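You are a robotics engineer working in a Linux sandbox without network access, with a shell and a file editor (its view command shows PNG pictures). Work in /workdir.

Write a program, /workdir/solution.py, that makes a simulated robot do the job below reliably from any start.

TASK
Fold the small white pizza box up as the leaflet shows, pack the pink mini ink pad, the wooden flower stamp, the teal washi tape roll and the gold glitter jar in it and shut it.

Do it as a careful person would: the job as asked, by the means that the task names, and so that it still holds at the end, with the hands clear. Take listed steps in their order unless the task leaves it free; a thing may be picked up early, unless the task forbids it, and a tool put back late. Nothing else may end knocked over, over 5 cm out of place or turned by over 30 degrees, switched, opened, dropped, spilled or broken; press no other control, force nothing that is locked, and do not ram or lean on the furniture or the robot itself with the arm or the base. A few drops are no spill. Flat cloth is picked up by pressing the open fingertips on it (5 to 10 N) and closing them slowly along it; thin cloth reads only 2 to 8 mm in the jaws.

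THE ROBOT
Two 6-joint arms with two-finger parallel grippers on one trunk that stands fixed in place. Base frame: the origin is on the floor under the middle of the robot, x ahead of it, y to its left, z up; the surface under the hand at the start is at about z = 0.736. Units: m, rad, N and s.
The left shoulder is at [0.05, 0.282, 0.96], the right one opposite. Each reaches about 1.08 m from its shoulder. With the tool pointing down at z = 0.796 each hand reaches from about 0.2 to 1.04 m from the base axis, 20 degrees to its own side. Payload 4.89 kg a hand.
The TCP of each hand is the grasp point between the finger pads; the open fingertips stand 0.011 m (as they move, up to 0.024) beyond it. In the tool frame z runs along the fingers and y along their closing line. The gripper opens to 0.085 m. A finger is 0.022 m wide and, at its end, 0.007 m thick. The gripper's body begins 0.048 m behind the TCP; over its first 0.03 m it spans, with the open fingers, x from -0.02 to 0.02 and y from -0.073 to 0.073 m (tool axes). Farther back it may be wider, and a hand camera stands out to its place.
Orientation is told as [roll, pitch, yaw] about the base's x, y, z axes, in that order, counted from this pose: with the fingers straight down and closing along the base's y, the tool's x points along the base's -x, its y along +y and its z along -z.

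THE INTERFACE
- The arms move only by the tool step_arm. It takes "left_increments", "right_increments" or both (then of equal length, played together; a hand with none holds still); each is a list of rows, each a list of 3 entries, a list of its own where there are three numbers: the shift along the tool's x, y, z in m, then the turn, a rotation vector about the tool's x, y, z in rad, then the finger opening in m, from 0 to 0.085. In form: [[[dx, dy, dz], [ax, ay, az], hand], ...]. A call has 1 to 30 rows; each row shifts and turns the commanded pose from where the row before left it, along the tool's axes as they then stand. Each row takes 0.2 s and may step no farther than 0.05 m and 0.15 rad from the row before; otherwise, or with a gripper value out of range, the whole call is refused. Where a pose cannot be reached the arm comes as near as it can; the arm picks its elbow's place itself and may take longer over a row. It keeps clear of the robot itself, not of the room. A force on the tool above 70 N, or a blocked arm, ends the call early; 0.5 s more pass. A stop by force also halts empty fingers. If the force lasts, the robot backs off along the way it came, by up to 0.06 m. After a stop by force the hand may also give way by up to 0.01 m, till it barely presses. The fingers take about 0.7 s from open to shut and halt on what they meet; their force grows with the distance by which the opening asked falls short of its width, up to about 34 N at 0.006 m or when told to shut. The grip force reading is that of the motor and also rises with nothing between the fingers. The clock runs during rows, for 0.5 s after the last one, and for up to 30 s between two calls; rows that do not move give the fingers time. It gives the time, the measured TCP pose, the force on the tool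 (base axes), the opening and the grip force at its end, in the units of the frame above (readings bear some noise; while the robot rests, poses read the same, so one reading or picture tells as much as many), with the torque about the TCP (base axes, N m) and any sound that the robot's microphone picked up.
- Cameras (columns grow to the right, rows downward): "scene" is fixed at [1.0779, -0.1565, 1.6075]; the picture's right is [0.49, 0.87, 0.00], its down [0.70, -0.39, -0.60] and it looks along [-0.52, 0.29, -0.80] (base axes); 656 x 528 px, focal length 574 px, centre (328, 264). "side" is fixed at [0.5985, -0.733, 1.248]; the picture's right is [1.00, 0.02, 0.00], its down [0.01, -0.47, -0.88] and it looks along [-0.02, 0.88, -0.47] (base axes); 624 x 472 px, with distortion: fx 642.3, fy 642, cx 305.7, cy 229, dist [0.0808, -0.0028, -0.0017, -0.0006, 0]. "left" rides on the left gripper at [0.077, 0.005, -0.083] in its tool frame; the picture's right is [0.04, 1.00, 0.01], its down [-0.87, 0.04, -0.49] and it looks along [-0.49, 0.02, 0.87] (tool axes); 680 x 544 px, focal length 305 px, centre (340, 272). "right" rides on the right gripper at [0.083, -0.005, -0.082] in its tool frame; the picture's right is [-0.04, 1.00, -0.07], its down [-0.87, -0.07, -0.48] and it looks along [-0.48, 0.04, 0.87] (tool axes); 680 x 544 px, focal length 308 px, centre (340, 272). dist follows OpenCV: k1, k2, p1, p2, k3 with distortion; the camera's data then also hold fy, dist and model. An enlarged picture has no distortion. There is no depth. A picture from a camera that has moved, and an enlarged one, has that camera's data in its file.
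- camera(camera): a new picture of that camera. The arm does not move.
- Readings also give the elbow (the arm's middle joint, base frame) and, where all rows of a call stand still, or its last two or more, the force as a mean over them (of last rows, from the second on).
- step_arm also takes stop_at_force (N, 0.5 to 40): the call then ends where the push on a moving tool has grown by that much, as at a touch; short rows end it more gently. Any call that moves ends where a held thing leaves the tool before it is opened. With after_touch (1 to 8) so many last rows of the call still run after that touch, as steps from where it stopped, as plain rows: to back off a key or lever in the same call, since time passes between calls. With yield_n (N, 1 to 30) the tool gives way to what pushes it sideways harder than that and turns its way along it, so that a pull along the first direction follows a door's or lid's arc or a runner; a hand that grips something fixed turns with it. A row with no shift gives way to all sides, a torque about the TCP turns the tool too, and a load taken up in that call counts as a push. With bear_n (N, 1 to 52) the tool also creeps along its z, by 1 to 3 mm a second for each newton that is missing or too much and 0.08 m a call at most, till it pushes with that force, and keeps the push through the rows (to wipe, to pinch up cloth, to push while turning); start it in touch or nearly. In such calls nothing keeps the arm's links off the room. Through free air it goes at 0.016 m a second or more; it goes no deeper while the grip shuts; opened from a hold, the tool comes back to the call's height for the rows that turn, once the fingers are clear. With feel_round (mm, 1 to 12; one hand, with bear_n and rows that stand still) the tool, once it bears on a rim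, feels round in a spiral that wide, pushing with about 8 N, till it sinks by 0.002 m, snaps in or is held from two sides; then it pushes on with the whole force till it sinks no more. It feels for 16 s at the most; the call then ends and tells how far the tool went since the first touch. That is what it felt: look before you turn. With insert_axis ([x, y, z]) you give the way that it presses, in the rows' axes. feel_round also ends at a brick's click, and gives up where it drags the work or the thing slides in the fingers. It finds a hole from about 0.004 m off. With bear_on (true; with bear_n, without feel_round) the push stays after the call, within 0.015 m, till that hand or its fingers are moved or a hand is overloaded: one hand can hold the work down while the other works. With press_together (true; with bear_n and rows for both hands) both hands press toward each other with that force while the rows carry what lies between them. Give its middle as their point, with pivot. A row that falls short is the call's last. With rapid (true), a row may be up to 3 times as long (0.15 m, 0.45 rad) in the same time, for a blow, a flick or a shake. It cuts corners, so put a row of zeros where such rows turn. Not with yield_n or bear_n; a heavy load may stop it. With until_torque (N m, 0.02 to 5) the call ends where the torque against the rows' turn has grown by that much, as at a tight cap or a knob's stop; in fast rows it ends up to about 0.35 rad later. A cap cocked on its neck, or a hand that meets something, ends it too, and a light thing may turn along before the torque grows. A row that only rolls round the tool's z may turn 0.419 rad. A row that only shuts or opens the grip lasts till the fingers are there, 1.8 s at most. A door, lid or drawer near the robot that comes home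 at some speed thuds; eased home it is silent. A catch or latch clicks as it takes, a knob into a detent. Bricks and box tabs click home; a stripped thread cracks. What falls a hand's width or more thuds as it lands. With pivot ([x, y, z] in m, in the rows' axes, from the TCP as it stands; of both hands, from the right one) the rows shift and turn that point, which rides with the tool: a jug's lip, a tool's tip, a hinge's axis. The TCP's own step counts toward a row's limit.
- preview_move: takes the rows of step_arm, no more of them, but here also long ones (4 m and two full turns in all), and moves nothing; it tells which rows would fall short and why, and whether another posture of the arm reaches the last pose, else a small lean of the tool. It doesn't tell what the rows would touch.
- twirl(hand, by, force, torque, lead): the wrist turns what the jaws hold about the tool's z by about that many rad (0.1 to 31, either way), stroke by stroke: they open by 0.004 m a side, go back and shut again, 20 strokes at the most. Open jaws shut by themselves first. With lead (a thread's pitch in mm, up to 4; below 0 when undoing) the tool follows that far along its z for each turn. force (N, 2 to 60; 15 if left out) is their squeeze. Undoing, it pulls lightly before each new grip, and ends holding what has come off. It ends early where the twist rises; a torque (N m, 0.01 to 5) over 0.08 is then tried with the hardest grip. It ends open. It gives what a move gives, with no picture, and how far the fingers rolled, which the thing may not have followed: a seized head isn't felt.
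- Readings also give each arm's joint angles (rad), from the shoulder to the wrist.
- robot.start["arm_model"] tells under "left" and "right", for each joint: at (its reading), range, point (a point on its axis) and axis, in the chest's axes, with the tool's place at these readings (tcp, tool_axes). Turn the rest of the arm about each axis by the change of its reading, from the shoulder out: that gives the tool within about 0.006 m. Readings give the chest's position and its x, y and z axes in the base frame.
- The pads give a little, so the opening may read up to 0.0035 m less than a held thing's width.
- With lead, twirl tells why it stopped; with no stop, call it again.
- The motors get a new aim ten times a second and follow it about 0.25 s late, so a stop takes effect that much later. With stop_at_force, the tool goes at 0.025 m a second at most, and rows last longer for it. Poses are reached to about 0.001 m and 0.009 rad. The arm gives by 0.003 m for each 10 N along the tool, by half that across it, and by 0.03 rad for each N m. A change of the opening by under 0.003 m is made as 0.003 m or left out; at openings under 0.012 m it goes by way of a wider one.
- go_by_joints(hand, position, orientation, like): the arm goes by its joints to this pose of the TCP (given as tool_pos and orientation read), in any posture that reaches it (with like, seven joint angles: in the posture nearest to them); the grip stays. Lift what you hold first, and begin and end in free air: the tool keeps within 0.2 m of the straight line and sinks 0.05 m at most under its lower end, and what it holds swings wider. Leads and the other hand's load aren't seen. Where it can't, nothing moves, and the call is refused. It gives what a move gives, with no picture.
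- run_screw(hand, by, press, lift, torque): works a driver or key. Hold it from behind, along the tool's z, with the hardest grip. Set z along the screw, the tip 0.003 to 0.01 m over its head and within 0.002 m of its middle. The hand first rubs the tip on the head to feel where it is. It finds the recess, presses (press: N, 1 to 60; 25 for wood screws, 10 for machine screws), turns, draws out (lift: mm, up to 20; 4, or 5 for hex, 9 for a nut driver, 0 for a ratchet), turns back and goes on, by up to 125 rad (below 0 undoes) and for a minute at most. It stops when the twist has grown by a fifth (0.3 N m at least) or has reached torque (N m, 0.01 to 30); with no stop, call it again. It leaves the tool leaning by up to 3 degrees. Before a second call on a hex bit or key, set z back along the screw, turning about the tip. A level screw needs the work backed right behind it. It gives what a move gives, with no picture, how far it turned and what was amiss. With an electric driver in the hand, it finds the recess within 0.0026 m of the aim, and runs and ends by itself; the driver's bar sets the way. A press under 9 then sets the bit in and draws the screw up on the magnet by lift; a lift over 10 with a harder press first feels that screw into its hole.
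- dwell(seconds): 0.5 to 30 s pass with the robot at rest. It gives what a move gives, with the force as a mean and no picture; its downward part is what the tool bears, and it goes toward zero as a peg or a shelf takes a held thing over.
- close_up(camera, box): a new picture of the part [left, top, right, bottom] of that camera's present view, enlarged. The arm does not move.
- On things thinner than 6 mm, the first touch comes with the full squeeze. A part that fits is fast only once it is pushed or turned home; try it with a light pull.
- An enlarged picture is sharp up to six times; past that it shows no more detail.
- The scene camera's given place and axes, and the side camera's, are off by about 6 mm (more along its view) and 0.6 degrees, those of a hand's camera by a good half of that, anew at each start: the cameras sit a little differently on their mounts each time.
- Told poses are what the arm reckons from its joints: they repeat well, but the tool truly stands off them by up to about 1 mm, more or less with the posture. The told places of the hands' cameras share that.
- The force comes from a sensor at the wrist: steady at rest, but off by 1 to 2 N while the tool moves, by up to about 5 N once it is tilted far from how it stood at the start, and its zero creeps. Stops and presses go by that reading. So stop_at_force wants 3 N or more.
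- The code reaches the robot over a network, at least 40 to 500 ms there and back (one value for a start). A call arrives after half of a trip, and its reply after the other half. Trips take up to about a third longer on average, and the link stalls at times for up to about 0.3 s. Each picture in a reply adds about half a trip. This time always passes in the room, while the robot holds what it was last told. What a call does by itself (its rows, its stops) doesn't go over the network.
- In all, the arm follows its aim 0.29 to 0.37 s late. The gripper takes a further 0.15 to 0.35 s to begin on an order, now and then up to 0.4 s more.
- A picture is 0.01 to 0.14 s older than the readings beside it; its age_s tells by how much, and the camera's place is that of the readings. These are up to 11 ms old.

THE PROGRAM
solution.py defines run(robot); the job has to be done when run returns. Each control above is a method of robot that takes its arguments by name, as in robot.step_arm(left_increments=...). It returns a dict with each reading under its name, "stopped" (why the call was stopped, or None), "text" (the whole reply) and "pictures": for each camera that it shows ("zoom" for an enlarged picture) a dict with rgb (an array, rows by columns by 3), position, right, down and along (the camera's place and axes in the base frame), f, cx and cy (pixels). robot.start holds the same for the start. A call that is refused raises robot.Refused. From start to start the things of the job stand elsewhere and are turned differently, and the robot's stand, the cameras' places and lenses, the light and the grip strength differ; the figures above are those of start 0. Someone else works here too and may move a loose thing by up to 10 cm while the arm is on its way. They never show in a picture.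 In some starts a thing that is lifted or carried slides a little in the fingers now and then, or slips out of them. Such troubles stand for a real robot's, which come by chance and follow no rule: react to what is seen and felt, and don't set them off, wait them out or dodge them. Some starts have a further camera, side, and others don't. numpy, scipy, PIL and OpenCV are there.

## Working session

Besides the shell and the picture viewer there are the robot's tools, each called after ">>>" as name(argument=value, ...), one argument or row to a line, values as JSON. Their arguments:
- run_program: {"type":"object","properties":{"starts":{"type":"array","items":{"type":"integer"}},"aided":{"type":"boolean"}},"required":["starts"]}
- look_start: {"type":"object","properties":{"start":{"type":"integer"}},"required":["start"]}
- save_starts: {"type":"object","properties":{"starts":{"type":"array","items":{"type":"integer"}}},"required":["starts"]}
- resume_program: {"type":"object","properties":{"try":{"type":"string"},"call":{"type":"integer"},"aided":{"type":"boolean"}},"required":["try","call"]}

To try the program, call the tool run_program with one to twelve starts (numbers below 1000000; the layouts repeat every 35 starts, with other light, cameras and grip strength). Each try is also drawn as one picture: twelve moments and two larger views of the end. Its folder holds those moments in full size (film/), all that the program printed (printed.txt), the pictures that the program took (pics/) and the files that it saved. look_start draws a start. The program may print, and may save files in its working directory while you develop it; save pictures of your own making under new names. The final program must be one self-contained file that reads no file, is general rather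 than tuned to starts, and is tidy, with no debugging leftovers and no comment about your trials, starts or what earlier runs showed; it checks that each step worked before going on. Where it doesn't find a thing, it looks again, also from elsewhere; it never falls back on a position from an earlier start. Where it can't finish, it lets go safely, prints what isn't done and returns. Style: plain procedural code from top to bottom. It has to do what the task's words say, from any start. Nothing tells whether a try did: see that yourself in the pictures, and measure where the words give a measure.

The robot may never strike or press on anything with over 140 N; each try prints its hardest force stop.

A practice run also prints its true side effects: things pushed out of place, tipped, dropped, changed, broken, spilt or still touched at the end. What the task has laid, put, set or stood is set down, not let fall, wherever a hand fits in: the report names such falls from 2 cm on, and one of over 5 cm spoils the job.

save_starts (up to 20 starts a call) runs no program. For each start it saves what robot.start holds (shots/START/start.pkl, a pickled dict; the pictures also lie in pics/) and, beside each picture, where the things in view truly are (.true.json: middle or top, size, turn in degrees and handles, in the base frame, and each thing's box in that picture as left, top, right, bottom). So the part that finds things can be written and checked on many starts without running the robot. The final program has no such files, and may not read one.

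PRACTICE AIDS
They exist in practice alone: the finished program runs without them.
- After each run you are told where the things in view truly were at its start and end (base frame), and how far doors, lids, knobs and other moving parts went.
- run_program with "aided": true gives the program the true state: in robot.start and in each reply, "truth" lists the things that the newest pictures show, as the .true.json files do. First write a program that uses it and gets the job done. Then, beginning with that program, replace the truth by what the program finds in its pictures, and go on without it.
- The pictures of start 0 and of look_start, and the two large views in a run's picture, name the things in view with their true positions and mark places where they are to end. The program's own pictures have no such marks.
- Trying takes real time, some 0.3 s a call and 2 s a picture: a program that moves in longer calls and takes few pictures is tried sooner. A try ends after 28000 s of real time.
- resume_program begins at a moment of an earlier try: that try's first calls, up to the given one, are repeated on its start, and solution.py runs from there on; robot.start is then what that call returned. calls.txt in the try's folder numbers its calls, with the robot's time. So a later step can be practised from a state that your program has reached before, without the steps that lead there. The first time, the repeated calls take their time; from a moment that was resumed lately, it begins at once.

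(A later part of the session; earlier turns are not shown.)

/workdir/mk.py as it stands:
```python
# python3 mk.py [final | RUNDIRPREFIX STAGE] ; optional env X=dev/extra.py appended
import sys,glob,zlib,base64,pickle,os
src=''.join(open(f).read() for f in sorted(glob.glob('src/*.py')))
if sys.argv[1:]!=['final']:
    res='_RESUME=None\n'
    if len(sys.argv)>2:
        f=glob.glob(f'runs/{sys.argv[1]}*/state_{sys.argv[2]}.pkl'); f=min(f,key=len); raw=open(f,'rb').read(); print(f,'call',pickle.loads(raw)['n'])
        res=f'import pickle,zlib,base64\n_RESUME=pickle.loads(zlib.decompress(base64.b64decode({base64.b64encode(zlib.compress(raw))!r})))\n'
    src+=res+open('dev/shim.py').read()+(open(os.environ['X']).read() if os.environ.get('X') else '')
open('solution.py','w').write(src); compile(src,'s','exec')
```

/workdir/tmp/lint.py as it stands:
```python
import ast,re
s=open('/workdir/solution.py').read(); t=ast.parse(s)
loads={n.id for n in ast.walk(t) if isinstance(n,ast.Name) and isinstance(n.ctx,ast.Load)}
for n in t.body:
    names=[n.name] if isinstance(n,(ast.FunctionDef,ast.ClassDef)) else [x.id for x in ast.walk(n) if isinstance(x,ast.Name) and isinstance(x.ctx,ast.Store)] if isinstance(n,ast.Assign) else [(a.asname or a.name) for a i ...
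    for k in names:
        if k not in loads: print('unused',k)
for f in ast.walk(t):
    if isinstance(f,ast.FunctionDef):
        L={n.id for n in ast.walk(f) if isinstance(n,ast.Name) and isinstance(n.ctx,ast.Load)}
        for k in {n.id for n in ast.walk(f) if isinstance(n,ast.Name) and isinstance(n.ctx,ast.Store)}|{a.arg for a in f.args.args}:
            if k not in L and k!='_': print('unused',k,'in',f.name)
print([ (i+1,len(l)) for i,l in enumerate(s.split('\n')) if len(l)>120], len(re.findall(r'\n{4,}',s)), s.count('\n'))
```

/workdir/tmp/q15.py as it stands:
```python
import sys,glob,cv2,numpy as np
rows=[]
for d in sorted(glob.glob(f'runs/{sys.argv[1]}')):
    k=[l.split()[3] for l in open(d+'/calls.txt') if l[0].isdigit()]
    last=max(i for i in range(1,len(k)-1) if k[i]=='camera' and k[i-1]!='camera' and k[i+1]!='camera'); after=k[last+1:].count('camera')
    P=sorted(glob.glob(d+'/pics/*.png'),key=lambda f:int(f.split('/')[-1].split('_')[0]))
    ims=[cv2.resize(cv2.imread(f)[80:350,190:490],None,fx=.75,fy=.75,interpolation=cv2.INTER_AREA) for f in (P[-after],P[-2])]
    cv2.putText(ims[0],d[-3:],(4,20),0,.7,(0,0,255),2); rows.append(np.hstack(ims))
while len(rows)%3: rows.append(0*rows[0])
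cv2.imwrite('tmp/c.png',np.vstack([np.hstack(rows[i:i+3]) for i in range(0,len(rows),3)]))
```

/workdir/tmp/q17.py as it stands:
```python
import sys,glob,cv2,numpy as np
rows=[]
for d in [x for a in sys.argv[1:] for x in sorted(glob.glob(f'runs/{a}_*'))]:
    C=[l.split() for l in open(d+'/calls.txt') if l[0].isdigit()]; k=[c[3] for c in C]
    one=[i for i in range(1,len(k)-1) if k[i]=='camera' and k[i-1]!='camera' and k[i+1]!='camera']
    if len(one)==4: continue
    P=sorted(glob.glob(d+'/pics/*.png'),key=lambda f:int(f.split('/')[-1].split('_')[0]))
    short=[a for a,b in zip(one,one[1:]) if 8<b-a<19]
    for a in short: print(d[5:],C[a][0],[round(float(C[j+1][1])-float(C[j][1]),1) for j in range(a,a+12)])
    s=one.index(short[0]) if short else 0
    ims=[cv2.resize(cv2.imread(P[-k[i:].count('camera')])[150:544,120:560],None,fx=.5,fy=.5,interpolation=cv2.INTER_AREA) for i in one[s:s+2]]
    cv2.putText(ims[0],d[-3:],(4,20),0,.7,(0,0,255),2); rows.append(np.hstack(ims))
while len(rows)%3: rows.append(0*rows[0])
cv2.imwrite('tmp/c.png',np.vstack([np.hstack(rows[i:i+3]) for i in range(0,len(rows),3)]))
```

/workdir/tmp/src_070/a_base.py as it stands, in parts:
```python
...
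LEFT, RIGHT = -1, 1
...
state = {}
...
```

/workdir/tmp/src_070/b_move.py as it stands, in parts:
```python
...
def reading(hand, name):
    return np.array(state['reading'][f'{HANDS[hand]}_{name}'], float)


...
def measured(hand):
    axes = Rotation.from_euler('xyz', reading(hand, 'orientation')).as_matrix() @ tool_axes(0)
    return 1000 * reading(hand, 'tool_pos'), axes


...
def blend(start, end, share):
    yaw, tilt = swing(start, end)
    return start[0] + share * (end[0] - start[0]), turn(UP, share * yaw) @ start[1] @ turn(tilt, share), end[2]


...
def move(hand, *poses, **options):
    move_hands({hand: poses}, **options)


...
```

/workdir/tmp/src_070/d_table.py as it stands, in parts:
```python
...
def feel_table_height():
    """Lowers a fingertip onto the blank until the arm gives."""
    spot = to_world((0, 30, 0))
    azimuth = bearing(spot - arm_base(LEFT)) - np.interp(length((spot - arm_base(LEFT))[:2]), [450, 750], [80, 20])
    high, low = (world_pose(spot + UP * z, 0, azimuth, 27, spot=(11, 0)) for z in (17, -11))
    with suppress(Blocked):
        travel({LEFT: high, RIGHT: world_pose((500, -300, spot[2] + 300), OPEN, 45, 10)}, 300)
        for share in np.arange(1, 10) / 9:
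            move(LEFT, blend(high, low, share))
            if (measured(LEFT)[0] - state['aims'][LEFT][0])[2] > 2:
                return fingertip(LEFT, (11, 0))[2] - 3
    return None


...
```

```bash
cd /workdir && python3 - <<'E'
p='src/d_table.py'; s=open(p).read()
a="""        for share in np.arange(1, 10) / 9:
            move(LEFT, blend(high, low, share))
            if (measured(LEFT)[0] - state['aims'][LEFT][0])[2] > 2:
"""
b="""        free = reading(LEFT, 'ft_force')
        for share in np.arange(1, 10) / 9:
            move(LEFT, blend(high, low, share))
            if (measured(LEFT)[0] - state['aims'][LEFT][0])[2] > 2 and (reading(LEFT, 'ft_force') - free)[2] > 2.5:
"""
assert a in s; s=s.replace(a,b).replace("until the arm gives.","until the arm gives and feels it."); open(p,'w').write(s)
E
./tr.sh 066_start111 170 181 | cut -c1-125; echo; ./tr.sh 066_start111 204 216 | cut -c1-125
```

```text
170 r[0 -71 26] F[0 0 6] g24 o22 true [-1 1 2] y-83
171 r[0 -71 25] F[1 2 8] g23 o22 true [-1 1 2] y-83
172 r[0 -72 23] F[-1 3 9] g20 o22 true [-1 1 2] y-83
173 r[0 -71 13] F[0 4 6] g24 o22 true [-1 1 2] y-83
174 r[0 -78 13] F[0 0 4] g10 o22 true [-1 1 2] y-83
175 l[-84 30 70] F[-1 2 1] g0 true [0 2 3] y-83
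176 l[-49 -77 69] F[-1 2 0] g0 true [0 2 2] y-83
177 l[-48 -77 55] F[-1 2 1] g0 true [-1 1 2] y-83
178 l[-49 -76 50] F[1 -4 30] g0 true [-1 1 2] y-83
179 r[0 -78 10] F[0 2 0] g13 true [0 0 2] y-84
180 l[-84 -110 172] F[-1 2 1] g85 r[84 -109 173] F[0 1 0] g85 true [17 -14 2] y-85
181 l[-90 -109 185] F[0 1 0] g85 r[90 -110 185] F[-1 1 0] g85 true [17 -14 2] y-85

204 r[0 -73 10] F[-1 1 1] g24 o24 true [0 2 2] y-85
205 r[0 -77 10] F[0 -2 0] g9 o24 true [0 2 2] y-85
206 l[-85 30 70] F[-1 2 0] g0 true [-1 3 2] y-85 t1
207 l[-49 -77 70] F[-1 2 1] g0 true [-1 3 2] y-85 t1
208 l[-49 -77 56] F[0 2 1] g0 true [-1 3 2] y-85 t1
209 l[-49 -77 49] F[2 -2 27] g0 true [0 3 2] y-85
210 r[0 -76 11] F[-2 3 0] g13 o23 true [0 2 2] y-85
211 r[0 -76 11] F[-1 5 0] g9 o22 true [1 2 2] y-85
212 r[0 -77 11] F[-1 1 0] g12 o22 true [1 2 2] y-85
213 l[-50 -77 75] F[-1 1 0] g0 true [0 2 2] y-86
214 r[-1 -76 10] F[0 0 0] g40 true [0 2 2] y-86
215 l[-85 0 174] F[-1 2 0] g85 r[84 1 175] F[0 0 -1] g85 true [0 2 2] y-86
216 l[-89 0 185] F[-1 2 0] g85 r[90 0 185] F[-1 1 0] g85 true [0 2 2] y-86
```

```bash
cd /workdir && python3 mk.py final && python3 tmp/lint.py; diff solution.py tmp/final_070.py; md5sum solution.py; rm -rf tmp/src_075; cp -r src tmp/src_075; python3 tmp/q15.py '073_start1[56][0-689]' && mv tmp/c.png tmp/d.png; sed -i 's/if len(one)==4: continue/if len(one)<=4: continue/' tmp/q17.py; python3 tmp/q17.py 073 && python3 -c "
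import cv2,numpy as np
a,b=cv2.imread('tmp/d.png'),cv2.imread('tmp/c.png'); b=cv2.resize(b,(a.shape[1],b.shape[0]))
cv2.imwrite('tmp/e.png',cv2.resize(np.vstack([a,b]),None,fx=.85,fy=.85,interpolation=cv2.INTER_AREA))"; ls tmp/e.png
```

```text
unused run
unused score in box_candidates
[] 0 1512
660c660
<     """Lowers a fingertip onto the blank until the arm gives and feels it."""
---
>     """Lowers a fingertip onto the blank until the arm gives."""
666d665
<         free = reading(LEFT, 'ft_force')
669c668
<             if (measured(LEFT)[0] - state['aims'][LEFT][0])[2] > 2 and (reading(LEFT, 'ft_force') - free)[2] > 2.5:
---
>             if (measured(LEFT)[0] - state['aims'][LEFT][0])[2] > 2:
02bd2a4fd1cb8ca3652e136770a56342  solution.py
073_start154 412 [13.0, 2.3, 2.2, 3.9, 1.1, 1.2, 0.2, 0.4, 10.0, 6.9, 1.2, 1.2]
073_start159 391 [13.2, 2.4, 2.7, 2.8, 2.2, 1.5, 2.4, 1.2, 3.6, 1.4, 0.3, 0.5]
073_start161 387 [12.7, 2.3, 2.7, 2.8, 2.3, 1.8, 3.8, 1.1, 1.3, 0.3, 0.4, 10.0]
073_start164 354 [12.0, 2.3, 2.5, 2.7, 1.9, 2.2, 1.0, 3.9, 1.1, 0.1, 0.3, 9.8]
073_start165 394 [12.4, 2.1, 2.1, 4.2, 1.1, 0.1, 0.1, 9.6, 6.8, 1.0, 1.1, 0.1]
tmp/e.png
```

```bash
cd /workdir && md5sum solution.py && wc -l solution.py && diff solution.py tmp/final_070.py; ls | head -50
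```

```text
02bd2a4fd1cb8ca3652e136770a56342  solution.py
1512 solution.py
660c660
<     """Lowers a fingertip onto the blank until the arm gives and feels it."""
---
>     """Lowers a fingertip onto the blank until the arm gives."""
666d665
<         free = reading(LEFT, 'ft_force')
669c668
<             if (measured(LEFT)[0] - state['aims'][LEFT][0])[2] > 2 and (reading(LEFT, 'ft_force') - free)[2] > 2.5:
---
>             if (measured(LEFT)[0] - state['aims'][LEFT][0])[2] > 2:
an.py
dev
lg.sh
mk.py
mont.py
pics
runs
shots
solution.py
src
start0
tmp
tr.sh
v.sh
z.sh
```

View /workdir/tmp/e.png

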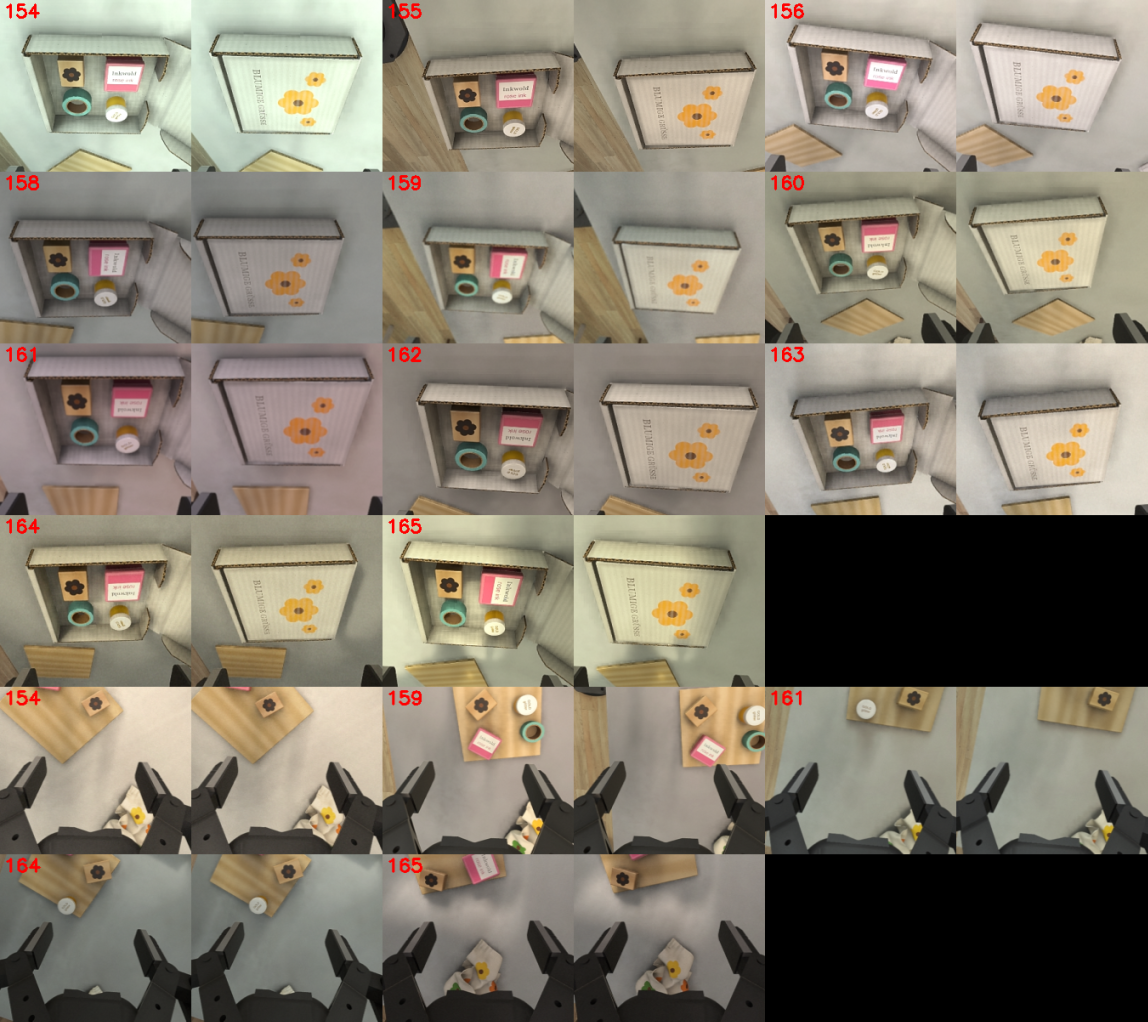

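>>> run_program(
  starts=[166,167,168,169,170,171,172,173,174,175,192,194],
)

```text
start 166: the program ran to its end; ended at 1153 s after 445 calls; force stops 0; side effects: none; picture: runs/075_start166/film.png
truly, at the start (base frame, m): small white pizza box middle [0.492, 0.142, 0.747], turned -9.0 degrees; pink mini ink pad middle [0.417, -0.125, 0.765], turned -24.0 degrees; small white pizza box inside top [0.492, 0.143, 0.749], turned -9.0 degrees; wooden flower stamp middle [0.504, -0.12, 0.766], turned 13.0 degrees; teal washi tape roll middle [0.487, -0.182, 0.763], turned 173.0 degrees; gold glitter jar middle [0.415, -0.188, 0.768], turned 4.0 degrees; small white pizza box right back ear middle [0.603, 0.225, 0.747], turned to 0.0 degrees (shut 90.0, open 0.0); small white pizza box right side middle [0.587, 0.126, 0.747], turned to 0.0 degrees (shut 90.0, open 0.0); small white pizza box back wall middle [0.508, 0.242, 0.747], turned to -0.0 degrees (shut 90.0, open 0.0); small white pizza box right lid wing middle [0.61, 0.325, 0.747], turned to 0.0 degrees (shut 90.0, open 0.0); small white pizza box lid middle [0.524, 0.336, 0.747], turned to 0.0 degrees (shut 90.0, open 0.0); small white pizza box right front ear middle [0.57, 0.025, 0.747], turned to -0.0 degrees (shut 90.0, open 0.0); small goods board middle [0.448, -0.161, 0.75], turned -10.0 degrees; small white pizza box front wall middle [0.476, 0.042, 0.747], turned to -0.0 degrees (shut 90.0, open 0.0); small white pizza box left back ear middle [0.414, 0.256, 0.747], turned to 0.0 degrees (shut 90.0, open 0.0); small white pizza box left side middle [0.397, 0.157, 0.747], turned to 0.0 degrees (shut 90.0, open 0.0)
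truly, at the end (base frame, m): small white pizza box middle [0.492, 0.137, 0.747], turned -83.0 degrees; pink mini ink pad middle [0.525, 0.17, 0.76], turned -83.0 degrees; small white pizza box inside top [0.494, 0.137, 0.749], turned -83.0 degrees; wooden flower stamp middle [0.456, 0.17, 0.76], turned 97.0 degrees; teal washi tape roll middle [0.469, 0.102, 0.758], turned 131.0 degrees; gold glitter jar middle [0.534, 0.102, 0.762], turned 51.0 degrees; small white pizza box right lid wing middle [0.505, 0.067, 0.77], turned to 95.8 degrees (shut 90.0, open 0.0); small white pizza box left lid wing middle [0.488, 0.207, 0.77], turned to 96.8 degrees (shut 90.0, open 0.0); small white pizza box right side middle [0.502, 0.06, 0.767], turned to 89.2 degrees (shut 90.0, open 0.0); small white pizza box left side middle [0.483, 0.213, 0.767], turned to 89.1 degrees (shut 90.0, open 0.0); small white pizza box lid middle [0.499, 0.137, 0.784], turned to 93.9 degrees (shut 90.0, open 0.0); small white pizza box right back ear middle [0.576, 0.092, 0.767], turned to 90.6 degrees (shut 90.0, open 0.0); small white pizza box left back ear middle [0.563, 0.2, 0.767], turned to 90.3 degrees (shut 90.0, open 0.0); small white pizza box wall top middle [0.414, 0.127, 0.787], turned to 77.4 degrees (shut 90.0, open 0.0); small white pizza box right front ear middle [0.421, 0.075, 0.767], turned to 89.5 degrees (shut 90.0, open 0.0); small white pizza box left front ear middle [0.408, 0.179, 0.767], turned to 89.5 degrees (shut 90.0, open 0.0)
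truly, parts that move: small white pizza box right back ear turns from 90 (shut) to 0 (open) degrees: 0 at the start, -22 to 153.6 on the way, 90.6 at the end; small white pizza box right side turns from 90 (shut) to 0 (open) degrees: 0 at the start, 0 to 143.7 on the way, 89.2 at the end; small white pizza box back wall turns from 90 (shut) to 0 (open) degrees: -0 at the start, -0.8 to 90.6 on the way, 87.5 at the end; small white pizza box right lid wing turns from 90 (shut) to 0 (open) degrees: 0 at the start, 0 to 160.3 on the way, 95.8 at the end; small white pizza box lid turns from 90 (shut) to 0 (open) degrees: 0 at the start, 0 to 93.9 on the way, 93.9 at the end; small white pizza box right front ear turns from 90 (shut) to 0 (open) degrees: -0 at the start, -22 to 154.1 on the way, 89.5 at the end; small white pizza box front wall turns from 90 (shut) to 0 (open) degrees: -0 at the start, -0.1 to 90.8 on the way, 89.4 at the end; small white pizza box left back ear turns from 90 (shut) to 0 (open) degrees: 0 at the start, -22.2 to 157.1 on the way, 90.3 at the end
The box is folded, packed and shut.

start 167: the program ran to its end; ended at 1431 s after 531 calls; force stops 0; side effects: none; picture: runs/075_start167/film.png
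truly, at the start (base frame, m): small white pizza box middle [0.823, 0.204, 0.748], turned -5.0 degrees; pink mini ink pad middle [0.746, -0.119, 0.765], turned 162.0 degrees; small white pizza box inside top [0.823, 0.205, 0.75], turned -5.0 degrees; wooden flower stamp middle [0.651, -0.193, 0.767], turned 176.0 degrees; teal washi tape roll middle [0.648, -0.067, 0.765], turned 26.0 degrees; gold glitter jar middle [0.629, -0.123, 0.769], turned 140.0 degrees; small white pizza box left back ear middle [0.737, 0.312, 0.748], turned to 0.0 degrees (shut 90.0, open 0.0); small white pizza box left lid wing middle [0.755, 0.41, 0.748], turned to 0.0 degrees (shut 90.0, open 0.0); small white pizza box left side middle [0.727, 0.212, 0.748], turned to 0.0 degrees (shut 90.0, open 0.0); small white pizza box back wall middle [0.832, 0.304, 0.748], turned to -0.0 degrees (shut 90.0, open 0.0); small white pizza box lid middle [0.841, 0.4, 0.748], turned to 0.0 degrees (shut 90.0, open 0.0); small goods board middle [0.671, -0.127, 0.751], turned -136.0 degrees; small white pizza box lid flap middle [0.849, 0.491, 0.748], turned to 0.0 degrees (shut 90.0, open 0.0); small white pizza box left front ear middle [0.718, 0.11, 0.748], turned to -0.0 degrees (shut 90.0, open 0.0); small white pizza box right back ear middle [0.927, 0.295, 0.748], turned to 0.0 degrees (shut 90.0, open 0.0); small white pizza box right lid wing middle [0.927, 0.395, 0.748], turned to 0.0 degrees (shut 90.0, open 0.0)
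truly, at the end (base frame, m): small white pizza box middle [0.657, 0.131, 0.748], turned -86.0 degrees; pink mini ink pad middle [0.69, 0.162, 0.76], turned 96.0 degrees; small white pizza box inside top [0.659, 0.131, 0.75], turned -86.0 degrees; wooden flower stamp middle [0.624, 0.167, 0.762], turned -86.0 degrees; teal washi tape roll middle [0.63, 0.098, 0.759], turned -20.0 degrees; gold glitter jar middle [0.695, 0.094, 0.764], turned -176.0 degrees; small white pizza box left lid wing middle [0.657, 0.203, 0.772], turned to 90.0 degrees (shut 90.0, open 0.0); small white pizza box right lid wing middle [0.667, 0.061, 0.772], turned to 94.2 degrees (shut 90.0, open 0.0); small white pizza box left side middle [0.652, 0.208, 0.768], turned to 88.9 degrees (shut 90.0, open 0.0); small white pizza box right side middle [0.663, 0.054, 0.768], turned to 88.9 degrees (shut 90.0, open 0.0); small white pizza box lid middle [0.664, 0.131, 0.787], turned to 93.2 degrees (shut 90.0, open 0.0); small white pizza box wall top middle [0.579, 0.125, 0.788], turned to 76.1 degrees (shut 90.0, open 0.0); small white pizza box left back ear middle [0.732, 0.191, 0.768], turned to 89.5 degrees (shut 90.0, open 0.0); small white pizza box right back ear middle [0.739, 0.082, 0.768], turned to 89.8 degrees (shut 90.0, open 0.0); small white pizza box left front ear middle [0.575, 0.178, 0.768], turned to 89.5 degrees (shut 90.0, open 0.0); small white pizza box right front ear middle [0.583, 0.073, 0.768], turned to 89.5 degrees (shut 90.0, open 0.0)
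truly, parts that move: small white pizza box left back ear turns from 90 (shut) to 0 (open) degrees: 0 at the start, -19.9 to 155.4 on the way, 89.5 at the end; small white pizza box left lid wing turns from 90 (shut) to 0 (open) degrees: 0 at the start, 0 to 160.3 on the way, 90 at the end; small white pizza box left side turns from 90 (shut) to 0 (open) degrees: 0 at the start, 0 to 142.9 on the way, 88.9 at the end; small white pizza box back wall turns from 90 (shut) to 0 (open) degrees: -0 at the start, -0.7 to 90.6 on the way, 87.8 at the end; small white pizza box lid turns from 90 (shut) to 0 (open) degrees: 0 at the start, -0.8 to 93.2 on the way, 93.2 at the end; small white pizza box lid flap turns from 90 (shut) to 0 (open) degrees: 0 at the start, 0 to 111.1 on the way, 86.2 at the end; small white pizza box left front ear turns from 90 (shut) to 0 (open) degrees: -0 at the start, -19.9 to 154.1 on the way, 89.5 at the end; small white pizza box right back ear turns from 90 (shut) to 0 (open) degrees: 0 at the start, -14.8 to 155 on the way, 89.8 at the end
The box is folded, packed and shut.

start 168: the program ran to its end; ended at 1300 s after 511 calls; force stops 0; side effects: none; picture: runs/075_start168/film.png
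truly, at the start (base frame, m): small white pizza box middle [0.621, 0.126, 0.751], turned -99.0 degrees; pink mini ink pad middle [0.578, -0.107, 0.769], turned 78.0 degrees; small white pizza box inside top [0.623, 0.125, 0.753], turned -99.0 degrees; wooden flower stamp middle [0.591, -0.044, 0.769], turned -39.0 degrees; teal washi tape roll middle [0.65, -0.117, 0.767], turned 42.0 degrees; gold glitter jar middle [0.645, -0.063, 0.771], turned 32.0 degrees; small goods board middle [0.616, -0.088, 0.754], turned 71.0 degrees; small white pizza box front wall middle [0.521, 0.142, 0.751], turned to -0.0 degrees (shut 90.0, open 0.0); small white pizza box wall top middle [0.499, 0.146, 0.751], turned to 0.0 degrees (shut 90.0, open 0.0); small white pizza box inner wall middle [0.476, 0.149, 0.751], turned to 0.0 degrees (shut 90.0, open 0.0); small white pizza box left front ear middle [0.536, 0.237, 0.751], turned to 0.0 degrees (shut 90.0, open 0.0); small white pizza box right front ear middle [0.505, 0.048, 0.751], turned to 0.0 degrees (shut 90.0, open 0.0); small white pizza box left side middle [0.637, 0.221, 0.751], turned to 0.0 degrees (shut 90.0, open 0.0); small white pizza box right side middle [0.606, 0.031, 0.751], turned to 0.0 degrees (shut 90.0, open 0.0); small white pizza box back wall middle [0.721, 0.109, 0.751], turned to -0.0 degrees (shut 90.0, open 0.0); small white pizza box left back ear middle [0.736, 0.204, 0.751], turned to 0.0 degrees (shut 90.0, open 0.0)
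truly, at the end (base frame, m): small white pizza box middle [0.585, 0.159, 0.751], turned -85.0 degrees; pink mini ink pad middle [0.62, 0.192, 0.764], turned 6.0 degrees; small white pizza box inside top [0.587, 0.159, 0.753], turned -85.0 degrees; wooden flower stamp middle [0.55, 0.196, 0.764], turned 94.0 degrees; teal washi tape roll middle [0.558, 0.126, 0.762], turned -73.0 degrees; gold glitter jar middle [0.625, 0.124, 0.766], turned 116.0 degrees; small white pizza box left lid wing middle [0.583, 0.23, 0.775], turned to 93.9 degrees (shut 90.0, open 0.0); small white pizza box right lid wing middle [0.594, 0.089, 0.775], turned to 95.2 degrees (shut 90.0, open 0.0); small white pizza box left side middle [0.579, 0.235, 0.771], turned to 88.9 degrees (shut 90.0, open 0.0); small white pizza box right side middle [0.591, 0.082, 0.771], turned to 88.9 degrees (shut 90.0, open 0.0); small white pizza box lid middle [0.591, 0.159, 0.79], turned to 91.8 degrees (shut 90.0, open 0.0); small white pizza box left back ear middle [0.658, 0.219, 0.771], turned to 91.0 degrees (shut 90.0, open 0.0); small white pizza box right back ear middle [0.667, 0.111, 0.771], turned to 91.1 degrees (shut 90.0, open 0.0); small white pizza box wall top middle [0.507, 0.152, 0.791], turned to 77.8 degrees (shut 90.0, open 0.0); small white pizza box right front ear middle [0.511, 0.1, 0.771], turned to 89.5 degrees (shut 90.0, open 0.0); small white pizza box left front ear middle [0.503, 0.205, 0.771], turned to 89.5 degrees (shut 90.0, open 0.0)
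truly, parts that move: small white pizza box front wall turns from 90 (shut) to 0 (open) degrees: -0 at the start, -0.1 to 90.9 on the way, 89.4 at the end; small white pizza box wall top turns from 90 (shut) to 0 (open) degrees: 0 at the start, -0.1 to 80.8 on the way, 77.8 at the end; small white pizza box inner wall turns from 90 (shut) to 0 (open) degrees: 0 at the start, 0 to 126.5 on the way, 100.9 at the end; small white pizza box left front ear turns from 90 (shut) to 0 (open) degrees: 0 at the start, -21.8 to 155.2 on the way, 89.5 at the end; small white pizza box right front ear turns from 90 (shut) to 0 (open) degrees: 0 at the start, -22 to 155 on the way, 89.5 at the end; small white pizza box left side turns from 90 (shut) to 0 (open) degrees: 0 at the start, 0 to 143.6 on the way, 88.9 at the end; small white pizza box right side turns from 90 (shut) to 0 (open) degrees: 0 at the start, 0 to 143.6 on the way, 88.9 at the end; small white pizza box back wall turns from 90 (shut) to 0 (open) degrees: -0 at the start, -0.8 to 90.6 on the way, 88.4 at the end
The box is folded, packed and shut.

start 169: the program ran to its end; ended at 1216 s after 502 calls; force stops 1, the hardest at 70 N; side effects: none; picture: runs/075_start169/film.png
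truly, at the start (base frame, m): small white pizza box middle [0.516, 0.068, 0.733], turned 4.0 degrees; pink mini ink pad middle [0.481, -0.273, 0.75], turned -49.0 degrees; small white pizza box inside top [0.516, 0.07, 0.735], turned 4.0 degrees; wooden flower stamp middle [0.416, -0.254, 0.752], turned 100.0 degrees; teal washi tape roll middle [0.526, -0.176, 0.751], turned 114.0 degrees; gold glitter jar middle [0.458, -0.176, 0.754], turned -73.0 degrees; flowered tea towel middle [0.606, -0.571, 0.753], its own corners [[0.598, -0.421, 0.733], [0.661, -0.551, 0.734], [0.545, -0.648, 0.733], [0.625, -0.57, 0.795]], 22% lying open; small white pizza box right side middle [0.612, 0.076, 0.733], turned to 0.0 degrees (shut 90.0, open 0.0); small white pizza box front wall middle [0.523, -0.033, 0.733], turned to -0.0 degrees (shut 90.0, open 0.0); small white pizza box back wall middle [0.508, 0.169, 0.733], turned to -0.0 degrees (shut 90.0, open 0.0); small white pizza box right front ear middle [0.619, -0.027, 0.733], turned to -0.0 degrees (shut 90.0, open 0.0); small white pizza box right back ear middle [0.604, 0.176, 0.733], turned to 0.0 degrees (shut 90.0, open 0.0); small white pizza box wall top middle [0.525, -0.055, 0.733], turned to 0.0 degrees (shut 90.0, open 0.0); small white pizza box left side middle [0.42, 0.061, 0.733], turned to 0.0 degrees (shut 90.0, open 0.0); small white pizza box inner wall middle [0.527, -0.078, 0.733], turned to 0.0 degrees (shut 90.0, open 0.0); small white pizza box left front ear middle [0.428, -0.041, 0.733], turned to -0.0 degrees (shut 90.0, open 0.0)
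truly, at the end (base frame, m): small white pizza box middle [0.469, 0.046, 0.733], turned -90.0 degrees; pink mini ink pad middle [0.501, 0.075, 0.745], turned -89.0 degrees; small white pizza box inside top [0.471, 0.046, 0.735], turned -90.0 degrees; wooden flower stamp middle [0.436, 0.084, 0.747], turned 91.0 degrees; teal washi tape roll middle [0.438, 0.015, 0.745], turned 64.0 degrees; gold glitter jar middle [0.504, 0.005, 0.748], turned -33.0 degrees; small white pizza box left lid wing middle [0.473, 0.117, 0.756], turned to 95.1 degrees (shut 90.0, open 0.0); small white pizza box right lid wing middle [0.473, -0.025, 0.756], turned to 95.7 degrees (shut 90.0, open 0.0); small white pizza box left side middle [0.469, 0.123, 0.753], turned to 89.0 degrees (shut 90.0, open 0.0); small white pizza box right side middle [0.469, -0.031, 0.753], turned to 89.0 degrees (shut 90.0, open 0.0); small white pizza box lid middle [0.475, 0.046, 0.771], turned to 92.9 degrees (shut 90.0, open 0.0); small white pizza box left back ear middle [0.548, 0.101, 0.753], turned to 89.3 degrees (shut 90.0, open 0.0); small white pizza box right back ear middle [0.548, -0.009, 0.753], turned to 89.3 degrees (shut 90.0, open 0.0); small white pizza box wall top middle [0.391, 0.046, 0.773], turned to 80.4 degrees (shut 90.0, open 0.0); small white pizza box left front ear middle [0.391, 0.098, 0.753], turned to 89.5 degrees (shut 90.0, open 0.0); small white pizza box right front ear middle [0.391, -0.007, 0.753], turned to 89.5 degrees (shut 90.0, open 0.0)
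truly, parts that move: small white pizza box right side turns from 90 (shut) to 0 (open) degrees: 0 at the start, 0 to 144.3 on the way, 89 at the end; small white pizza box front wall turns from 90 (shut) to 0 (open) degrees: -0 at the start, -0.1 to 90.8 on the way, 89.3 at the end; small white pizza box back wall turns from 90 (shut) to 0 (open) degrees: -0 at the start, -0.8 to 90.6 on the way, 88.2 at the end; small white pizza box right front ear turns from 90 (shut) to 0 (open) degrees: -0 at the start, -23.7 to 153.2 on the way, 89.5 at the end; small white pizza box right back ear turns from 90 (shut) to 0 (open) degrees: 0 at the start, -23.6 to 154.6 on the way, 89.3 at the end; small white pizza box wall top turns from 90 (shut) to 0 (open) degrees: 0 at the start, -0.1 to 83.9 on the way, 80.4 at the end; small white pizza box left side turns from 90 (shut) to 0 (open) degrees: 0 at the start, 0 to 144.3 on the way, 89 at the end; small white pizza box inner wall turns from 90 (shut) to 0 (open) degrees: 0 at the start, 0 to 126.3 on the way, 98.4 at the end
The box is folded, packed and shut.

start 170: the program ran to its end; ended at 1171 s after 437 calls; force stops 0; side effects: none; picture: runs/075_start170/film.png
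truly, at the start (base frame, m): small white pizza box middle [0.439, 0.216, 0.734], turned -101.0 degrees; pink mini ink pad middle [0.488, -0.039, 0.75], turned 6.0 degrees; small white pizza box inside top [0.441, 0.216, 0.736], turned -101.0 degrees; wooden flower stamp middle [0.508, -0.139, 0.753], turned 166.0 degrees; teal washi tape roll middle [0.569, -0.102, 0.75], turned 106.0 degrees; gold glitter jar middle [0.441, -0.095, 0.754], turned 165.0 degrees; small white pizza box left back ear middle [0.556, 0.291, 0.734], turned to 0.0 degrees (shut 90.0, open 0.0); small white pizza box left lid wing middle [0.652, 0.264, 0.734], turned to 0.0 degrees (shut 90.0, open 0.0); small white pizza box left side middle [0.457, 0.31, 0.734], turned to 0.0 degrees (shut 90.0, open 0.0); flowered tea towel middle [0.615, -0.467, 0.754], its own corners [[0.607, -0.317, 0.734], [0.669, -0.448, 0.735], [0.554, -0.544, 0.734], [0.634, -0.466, 0.796]], 22% lying open; small white pizza box back wall middle [0.539, 0.197, 0.734], turned to -0.0 degrees (shut 90.0, open 0.0); small white pizza box lid middle [0.633, 0.179, 0.734], turned to 0.0 degrees (shut 90.0, open 0.0); small goods board middle [0.502, -0.087, 0.737], turned -140.0 degrees; small white pizza box left front ear middle [0.356, 0.329, 0.734], turned to 0.0 degrees (shut 90.0, open 0.0); small white pizza box lid flap middle [0.723, 0.162, 0.734], turned to 0.0 degrees (shut 90.0, open 0.0); small white pizza box right back ear middle [0.52, 0.103, 0.734], turned to 0.0 degrees (shut 90.0, open 0.0)
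truly, at the end (base frame, m): small white pizza box middle [0.485, 0.229, 0.734], turned -82.0 degrees; pink mini ink pad middle [0.517, 0.262, 0.746], turned 8.0 degrees; small white pizza box inside top [0.487, 0.229, 0.736], turned -82.0 degrees; wooden flower stamp middle [0.448, 0.261, 0.748], turned -82.0 degrees; teal washi tape roll middle [0.462, 0.194, 0.746], turned 64.0 degrees; gold glitter jar middle [0.527, 0.194, 0.749], turned -147.0 degrees; small white pizza box right lid wing middle [0.499, 0.159, 0.757], turned to 93.8 degrees (shut 90.0, open 0.0); small white pizza box left lid wing middle [0.48, 0.299, 0.757], turned to 96.3 degrees (shut 90.0, open 0.0); small white pizza box right side middle [0.496, 0.153, 0.754], turned to 89.1 degrees (shut 90.0, open 0.0); small white pizza box left side middle [0.474, 0.305, 0.754], turned to 89.1 degrees (shut 90.0, open 0.0); small white pizza box lid middle [0.492, 0.23, 0.771], turned to 93.9 degrees (shut 90.0, open 0.0); small white pizza box left back ear middle [0.555, 0.294, 0.754], turned to 90.5 degrees (shut 90.0, open 0.0); small white pizza box right back ear middle [0.57, 0.186, 0.754], turned to 90.5 degrees (shut 90.0, open 0.0); small white pizza box wall top middle [0.407, 0.218, 0.774], turned to 77.7 degrees (shut 90.0, open 0.0); small white pizza box right front ear middle [0.415, 0.166, 0.754], turned to 89.5 degrees (shut 90.0, open 0.0); small white pizza box left front ear middle [0.4, 0.27, 0.754], turned to 89.5 degrees (shut 90.0, open 0.0)
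truly, parts that move: small white pizza box left back ear turns from 90 (shut) to 0 (open) degrees: 0 at the start, -24.6 to 153.3 on the way, 90.5 at the end; small white pizza box left lid wing turns from 90 (shut) to 0 (open) degrees: 0 at the start, 0 to 161.4 on the way, 96.3 at the end; small white pizza box left side turns from 90 (shut) to 0 (open) degrees: 0 at the start, 0 to 144.7 on the way, 89.1 at the end; small white pizza box back wall turns from 90 (shut) to 0 (open) degrees: -0 at the start, -0.7 to 90.6 on the way, 87.5 at the end; small white pizza box lid turns from 90 (shut) to 0 (open) degrees: 0 at the start, 0 to 93.9 on the way, 93.9 at the end; small white pizza box left front ear turns from 90 (shut) to 0 (open) degrees: 0 at the start, -24.7 to 152 on the way, 89.5 at the end; small white pizza box lid flap turns from 90 (shut) to 0 (open) degrees: 0 at the start, 0 to 109.3 on the way, 85.7 at the end; small white pizza box right back ear turns from 90 (shut) to 0 (open) degrees: 0 at the start, -21.9 to 153.1 on the way, 90.5 at the end
The box is folded, packed and shut.

start 171: the program ran to its end; ended at 1378 s after 527 calls; force stops 0; side effects: none; picture: runs/075_start171/film.png
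truly, at the start (base frame, m): small white pizza box middle [0.804, 0.173, 0.75], turned -17.0 degrees; pink mini ink pad middle [0.752, -0.158, 0.768], turned -124.0 degrees; small white pizza box inside top [0.804, 0.175, 0.752], turned -17.0 degrees; wooden flower stamp middle [0.742, -0.065, 0.77], turned 165.0 degrees; teal washi tape roll middle [0.815, -0.12, 0.766], turned 39.0 degrees; gold glitter jar middle [0.803, -0.059, 0.77], turned 9.0 degrees; small white pizza box left lid wing middle [0.778, 0.389, 0.75], turned to 0.0 degrees (shut 90.0, open 0.0); small white pizza box left back ear middle [0.741, 0.297, 0.75], turned to 0.0 degrees (shut 90.0, open 0.0); small white pizza box lid middle [0.86, 0.362, 0.75], turned to 0.0 degrees (shut 90.0, open 0.0); small white pizza box back wall middle [0.833, 0.27, 0.75], turned to -0.0 degrees (shut 90.0, open 0.0); small white pizza box left side middle [0.712, 0.201, 0.75], turned to 0.0 degrees (shut 90.0, open 0.0); small white pizza box lid flap middle [0.886, 0.45, 0.75], turned to 0.0 degrees (shut 90.0, open 0.0); small white pizza box right lid wing middle [0.944, 0.34, 0.75], turned to 0.0 degrees (shut 90.0, open 0.0); small goods board middle [0.786, -0.101, 0.753], turned 100.0 degrees; small white pizza box right back ear middle [0.924, 0.242, 0.75], turned to 0.0 degrees (shut 90.0, open 0.0); flowered tea towel middle [0.821, -0.488, 0.77], its own corners [[0.839, -0.339, 0.75], [0.878, -0.479, 0.751], [0.747, -0.553, 0.75], [0.84, -0.491, 0.812]], 22% lying open
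truly, at the end (base frame, m): small white pizza box middle [0.731, 0.115, 0.75], turned -86.0 degrees; pink mini ink pad middle [0.764, 0.147, 0.763], turned -175.0 degrees; small white pizza box inside top [0.732, 0.116, 0.752], turned -86.0 degrees; wooden flower stamp middle [0.696, 0.151, 0.765], turned -86.0 degrees; teal washi tape roll middle [0.704, 0.083, 0.761], turned -6.0 degrees; gold glitter jar middle [0.77, 0.08, 0.766], turned 64.0 degrees; small white pizza box left lid wing middle [0.73, 0.188, 0.773], turned to 89.8 degrees (shut 90.0, open 0.0); small white pizza box right lid wing middle [0.741, 0.045, 0.773], turned to 94.5 degrees (shut 90.0, open 0.0); small white pizza box left side middle [0.725, 0.192, 0.77], turned to 89.1 degrees (shut 90.0, open 0.0); small white pizza box right side middle [0.737, 0.039, 0.77], turned to 89.1 degrees (shut 90.0, open 0.0); small white pizza box lid middle [0.738, 0.116, 0.788], turned to 94.0 degrees (shut 90.0, open 0.0); small white pizza box wall top middle [0.652, 0.109, 0.79], turned to 77.7 degrees (shut 90.0, open 0.0); small white pizza box left back ear middle [0.805, 0.176, 0.77], turned to 89.7 degrees (shut 90.0, open 0.0); small white pizza box right back ear middle [0.813, 0.067, 0.77], turned to 89.6 degrees (shut 90.0, open 0.0); small white pizza box right front ear middle [0.656, 0.057, 0.77], turned to 89.5 degrees (shut 90.0, open 0.0); small white pizza box left front ear middle [0.648, 0.162, 0.77], turned to 89.5 degrees (shut 90.0, open 0.0)
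truly, parts that move: small white pizza box left lid wing turns from 90 (shut) to 0 (open) degrees: 0 at the start, 0 to 160.9 on the way, 89.8 at the end; small white pizza box left back ear turns from 90 (shut) to 0 (open) degrees: 0 at the start, -18.8 to 154.3 on the way, 89.7 at the end; small white pizza box lid turns from 90 (shut) to 0 (open) degrees: 0 at the start, -1.9 to 94 on the way, 94 at the end; small white pizza box back wall turns from 90 (shut) to 0 (open) degrees: -0 at the start, -0.8 to 90.6 on the way, 87.4 at the end; small white pizza box left side turns from 90 (shut) to 0 (open) degrees: 0 at the start, 0 to 142.5 on the way, 89.1 at the end; small white pizza box lid flap turns from 90 (shut) to 0 (open) degrees: 0 at the start, 0 to 110.3 on the way, 85.4 at the end; small white pizza box right lid wing turns from 90 (shut) to 0 (open) degrees: 0 at the start, 0 to 158.3 on the way, 94.5 at the end; small white pizza box right back ear turns from 90 (shut) to 0 (open) degrees: 0 at the start, -18.2 to 153.5 on the way, 89.6 at the end
The box is folded, packed and shut.

start 172: the program ran to its end; ended at 1339 s after 485 calls; force stops 0; side effects: none; picture: runs/075_start172/film.png
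truly, at the start (base frame, m): small white pizza box middle [0.736, 0.159, 0.747], turned -115.0 degrees; pink mini ink pad middle [0.749, -0.082, 0.763], turned -85.0 degrees; small white pizza box inside top [0.738, 0.158, 0.749], turned -115.0 degrees; wooden flower stamp middle [0.712, -0.171, 0.765], turned -151.0 degrees; teal washi tape roll middle [0.641, -0.036, 0.763], turned -127.0 degrees; gold glitter jar middle [0.636, -0.157, 0.768], turned -105.0 degrees; small white pizza box inner wall middle [0.603, 0.221, 0.747], turned to 0.0 degrees (shut 90.0, open 0.0); small white pizza box right front ear middle [0.603, 0.116, 0.747], turned to 0.0 degrees (shut 90.0, open 0.0); small white pizza box wall top middle [0.624, 0.212, 0.747], turned to 0.0 degrees (shut 90.0, open 0.0); small white pizza box front wall middle [0.645, 0.202, 0.747], turned to -0.0 degrees (shut 90.0, open 0.0); small white pizza box right side middle [0.695, 0.072, 0.747], turned to 0.0 degrees (shut 90.0, open 0.0); small white pizza box left front ear middle [0.684, 0.289, 0.747], turned to 0.0 degrees (shut 90.0, open 0.0); small goods board middle [0.697, -0.107, 0.75], turned -101.0 degrees; small white pizza box left side middle [0.777, 0.246, 0.747], turned to 0.0 degrees (shut 90.0, open 0.0); small white pizza box right back ear middle [0.787, 0.03, 0.747], turned to 0.0 degrees (shut 90.0, open 0.0); small white pizza box back wall middle [0.828, 0.116, 0.747], turned to -0.0 degrees (shut 90.0, open 0.0)
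truly, at the end (base frame, m): small white pizza box middle [0.686, 0.106, 0.747], turned -86.0 degrees; pink mini ink pad middle [0.719, 0.138, 0.759], turned -86.0 degrees; small white pizza box inside top [0.688, 0.107, 0.749], turned -86.0 degrees; wooden flower stamp middle [0.652, 0.139, 0.761], turned -86.0 degrees; teal washi tape roll middle [0.658, 0.073, 0.758], turned -173.0 degrees; gold glitter jar middle [0.725, 0.068, 0.764], turned -61.0 degrees; small white pizza box right lid wing middle [0.695, 0.036, 0.771], turned to 93.8 degrees (shut 90.0, open 0.0); small white pizza box left lid wing middle [0.685, 0.179, 0.771], turned to 89.8 degrees (shut 90.0, open 0.0); small white pizza box right side middle [0.692, 0.03, 0.767], turned to 88.9 degrees (shut 90.0, open 0.0); small white pizza box left side middle [0.681, 0.183, 0.767], turned to 88.9 degrees (shut 90.0, open 0.0); small white pizza box lid middle [0.693, 0.107, 0.786], turned to 92.2 degrees (shut 90.0, open 0.0); small white pizza box wall top middle [0.608, 0.101, 0.787], turned to 77.9 degrees (shut 90.0, open 0.0); small white pizza box right back ear middle [0.769, 0.057, 0.767], turned to 89.3 degrees (shut 90.0, open 0.0); small white pizza box left back ear middle [0.761, 0.166, 0.767], turned to 89.7 degrees (shut 90.0, open 0.0); small white pizza box left front ear middle [0.605, 0.153, 0.767], turned to 89.5 degrees (shut 90.0, open 0.0); small white pizza box right front ear middle [0.612, 0.048, 0.767], turned to 89.5 degrees (shut 90.0, open 0.0)
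truly, parts that move: small white pizza box inner wall turns from 90 (shut) to 0 (open) degrees: 0 at the start, -1.1 to 122.6 on the way, 100.8 at the end; small white pizza box right front ear turns from 90 (shut) to 0 (open) degrees: 0 at the start, -20.9 to 154.4 on the way, 89.5 at the end; small white pizza box wall top turns from 90 (shut) to 0 (open) degrees: 0 at the start, -0.6 to 80.5 on the way, 77.9 at the end; small white pizza box front wall turns from 90 (shut) to 0 (open) degrees: -0 at the start, -0.1 to 90.9 on the way, 89.4 at the end; small white pizza box right side turns from 90 (shut) to 0 (open) degrees: 0 at the start, 0 to 143.3 on the way, 88.9 at the end; small white pizza box left front ear turns from 90 (shut) to 0 (open) degrees: 0 at the start, -24.6 to 152.8 on the way, 89.5 at the end; small white pizza box left side turns from 90 (shut) to 0 (open) degrees: 0 at the start, 0 to 144.6 on the way, 88.9 at the end; small white pizza box right back ear turns from 90 (shut) to 0 (open) degrees: 0 at the start, -20.9 to 155.9 on the way, 89.3 at the end
The box is folded, packed and shut.

start 173: the program ran to its end; ended at 1096 s after 435 calls; force stops 0; side effects: none; picture: runs/075_start173/film.png
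truly, at the start (base frame, m): small white pizza box middle [0.579, 0.035, 0.743], turned -50.0 degrees; pink mini ink pad middle [0.426, -0.216, 0.76], turned 131.0 degrees; small white pizza box inside top [0.58, 0.037, 0.745], turned -50.0 degrees; wooden flower stamp middle [0.494, -0.193, 0.762], turned -87.0 degrees; teal washi tape roll middle [0.471, -0.26, 0.761], turned 4.0 degrees; gold glitter jar middle [0.551, -0.223, 0.765], turned -16.0 degrees; small white pizza box back wall middle [0.656, 0.1, 0.743], turned to -0.0 degrees (shut 90.0, open 0.0); small white pizza box left back ear middle [0.594, 0.173, 0.743], turned to 0.0 degrees (shut 90.0, open 0.0); small white pizza box left side middle [0.517, 0.109, 0.743], turned to 0.0 degrees (shut 90.0, open 0.0); small white pizza box right back ear middle [0.717, 0.026, 0.743], turned to 0.0 degrees (shut 90.0, open 0.0); small white pizza box lid middle [0.73, 0.162, 0.743], turned to 0.0 degrees (shut 90.0, open 0.0); small white pizza box left lid wing middle [0.676, 0.23, 0.743], turned to 0.0 degrees (shut 90.0, open 0.0); small white pizza box right side middle [0.64, -0.038, 0.743], turned to 0.0 degrees (shut 90.0, open 0.0); small white pizza box front wall middle [0.501, -0.029, 0.743], turned to -0.0 degrees (shut 90.0, open 0.0); small white pizza box left front ear middle [0.439, 0.043, 0.743], turned to -0.0 degrees (shut 90.0, open 0.0); small white pizza box wall top middle [0.483, -0.044, 0.743], turned to 0.0 degrees (shut 90.0, open 0.0)
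truly, at the end (base frame, m): small white pizza box middle [0.54, 0.044, 0.743], turned -84.0 degrees; pink mini ink pad middle [0.57, 0.078, 0.754], turned 96.0 degrees; small white pizza box inside top [0.542, 0.044, 0.745], turned -84.0 degrees; wooden flower stamp middle [0.505, 0.078, 0.757], turned -83.0 degrees; teal washi tape roll middle [0.514, 0.011, 0.755], turned -90.0 degrees; gold glitter jar middle [0.577, 0.009, 0.759], turned 41.0 degrees; small white pizza box right lid wing middle [0.552, -0.026, 0.766], turned to 95.4 degrees (shut 90.0, open 0.0); small white pizza box left lid wing middle [0.537, 0.114, 0.766], turned to 95.0 degrees (shut 90.0, open 0.0); small white pizza box right side middle [0.548, -0.033, 0.763], turned to 89.1 degrees (shut 90.0, open 0.0); small white pizza box left side middle [0.532, 0.12, 0.763], turned to 89.0 degrees (shut 90.0, open 0.0); small white pizza box lid middle [0.547, 0.044, 0.781], turned to 93.3 degrees (shut 90.0, open 0.0); small white pizza box right back ear middle [0.624, -0.002, 0.763], turned to 90.7 degrees (shut 90.0, open 0.0); small white pizza box left back ear middle [0.612, 0.106, 0.763], turned to 90.6 degrees (shut 90.0, open 0.0); small white pizza box wall top middle [0.462, 0.035, 0.783], turned to 77.8 degrees (shut 90.0, open 0.0); small white pizza box right front ear middle [0.468, -0.017, 0.763], turned to 89.5 degrees (shut 90.0, open 0.0); small white pizza box left front ear middle [0.457, 0.087, 0.763], turned to 89.5 degrees (shut 90.0, open 0.0)
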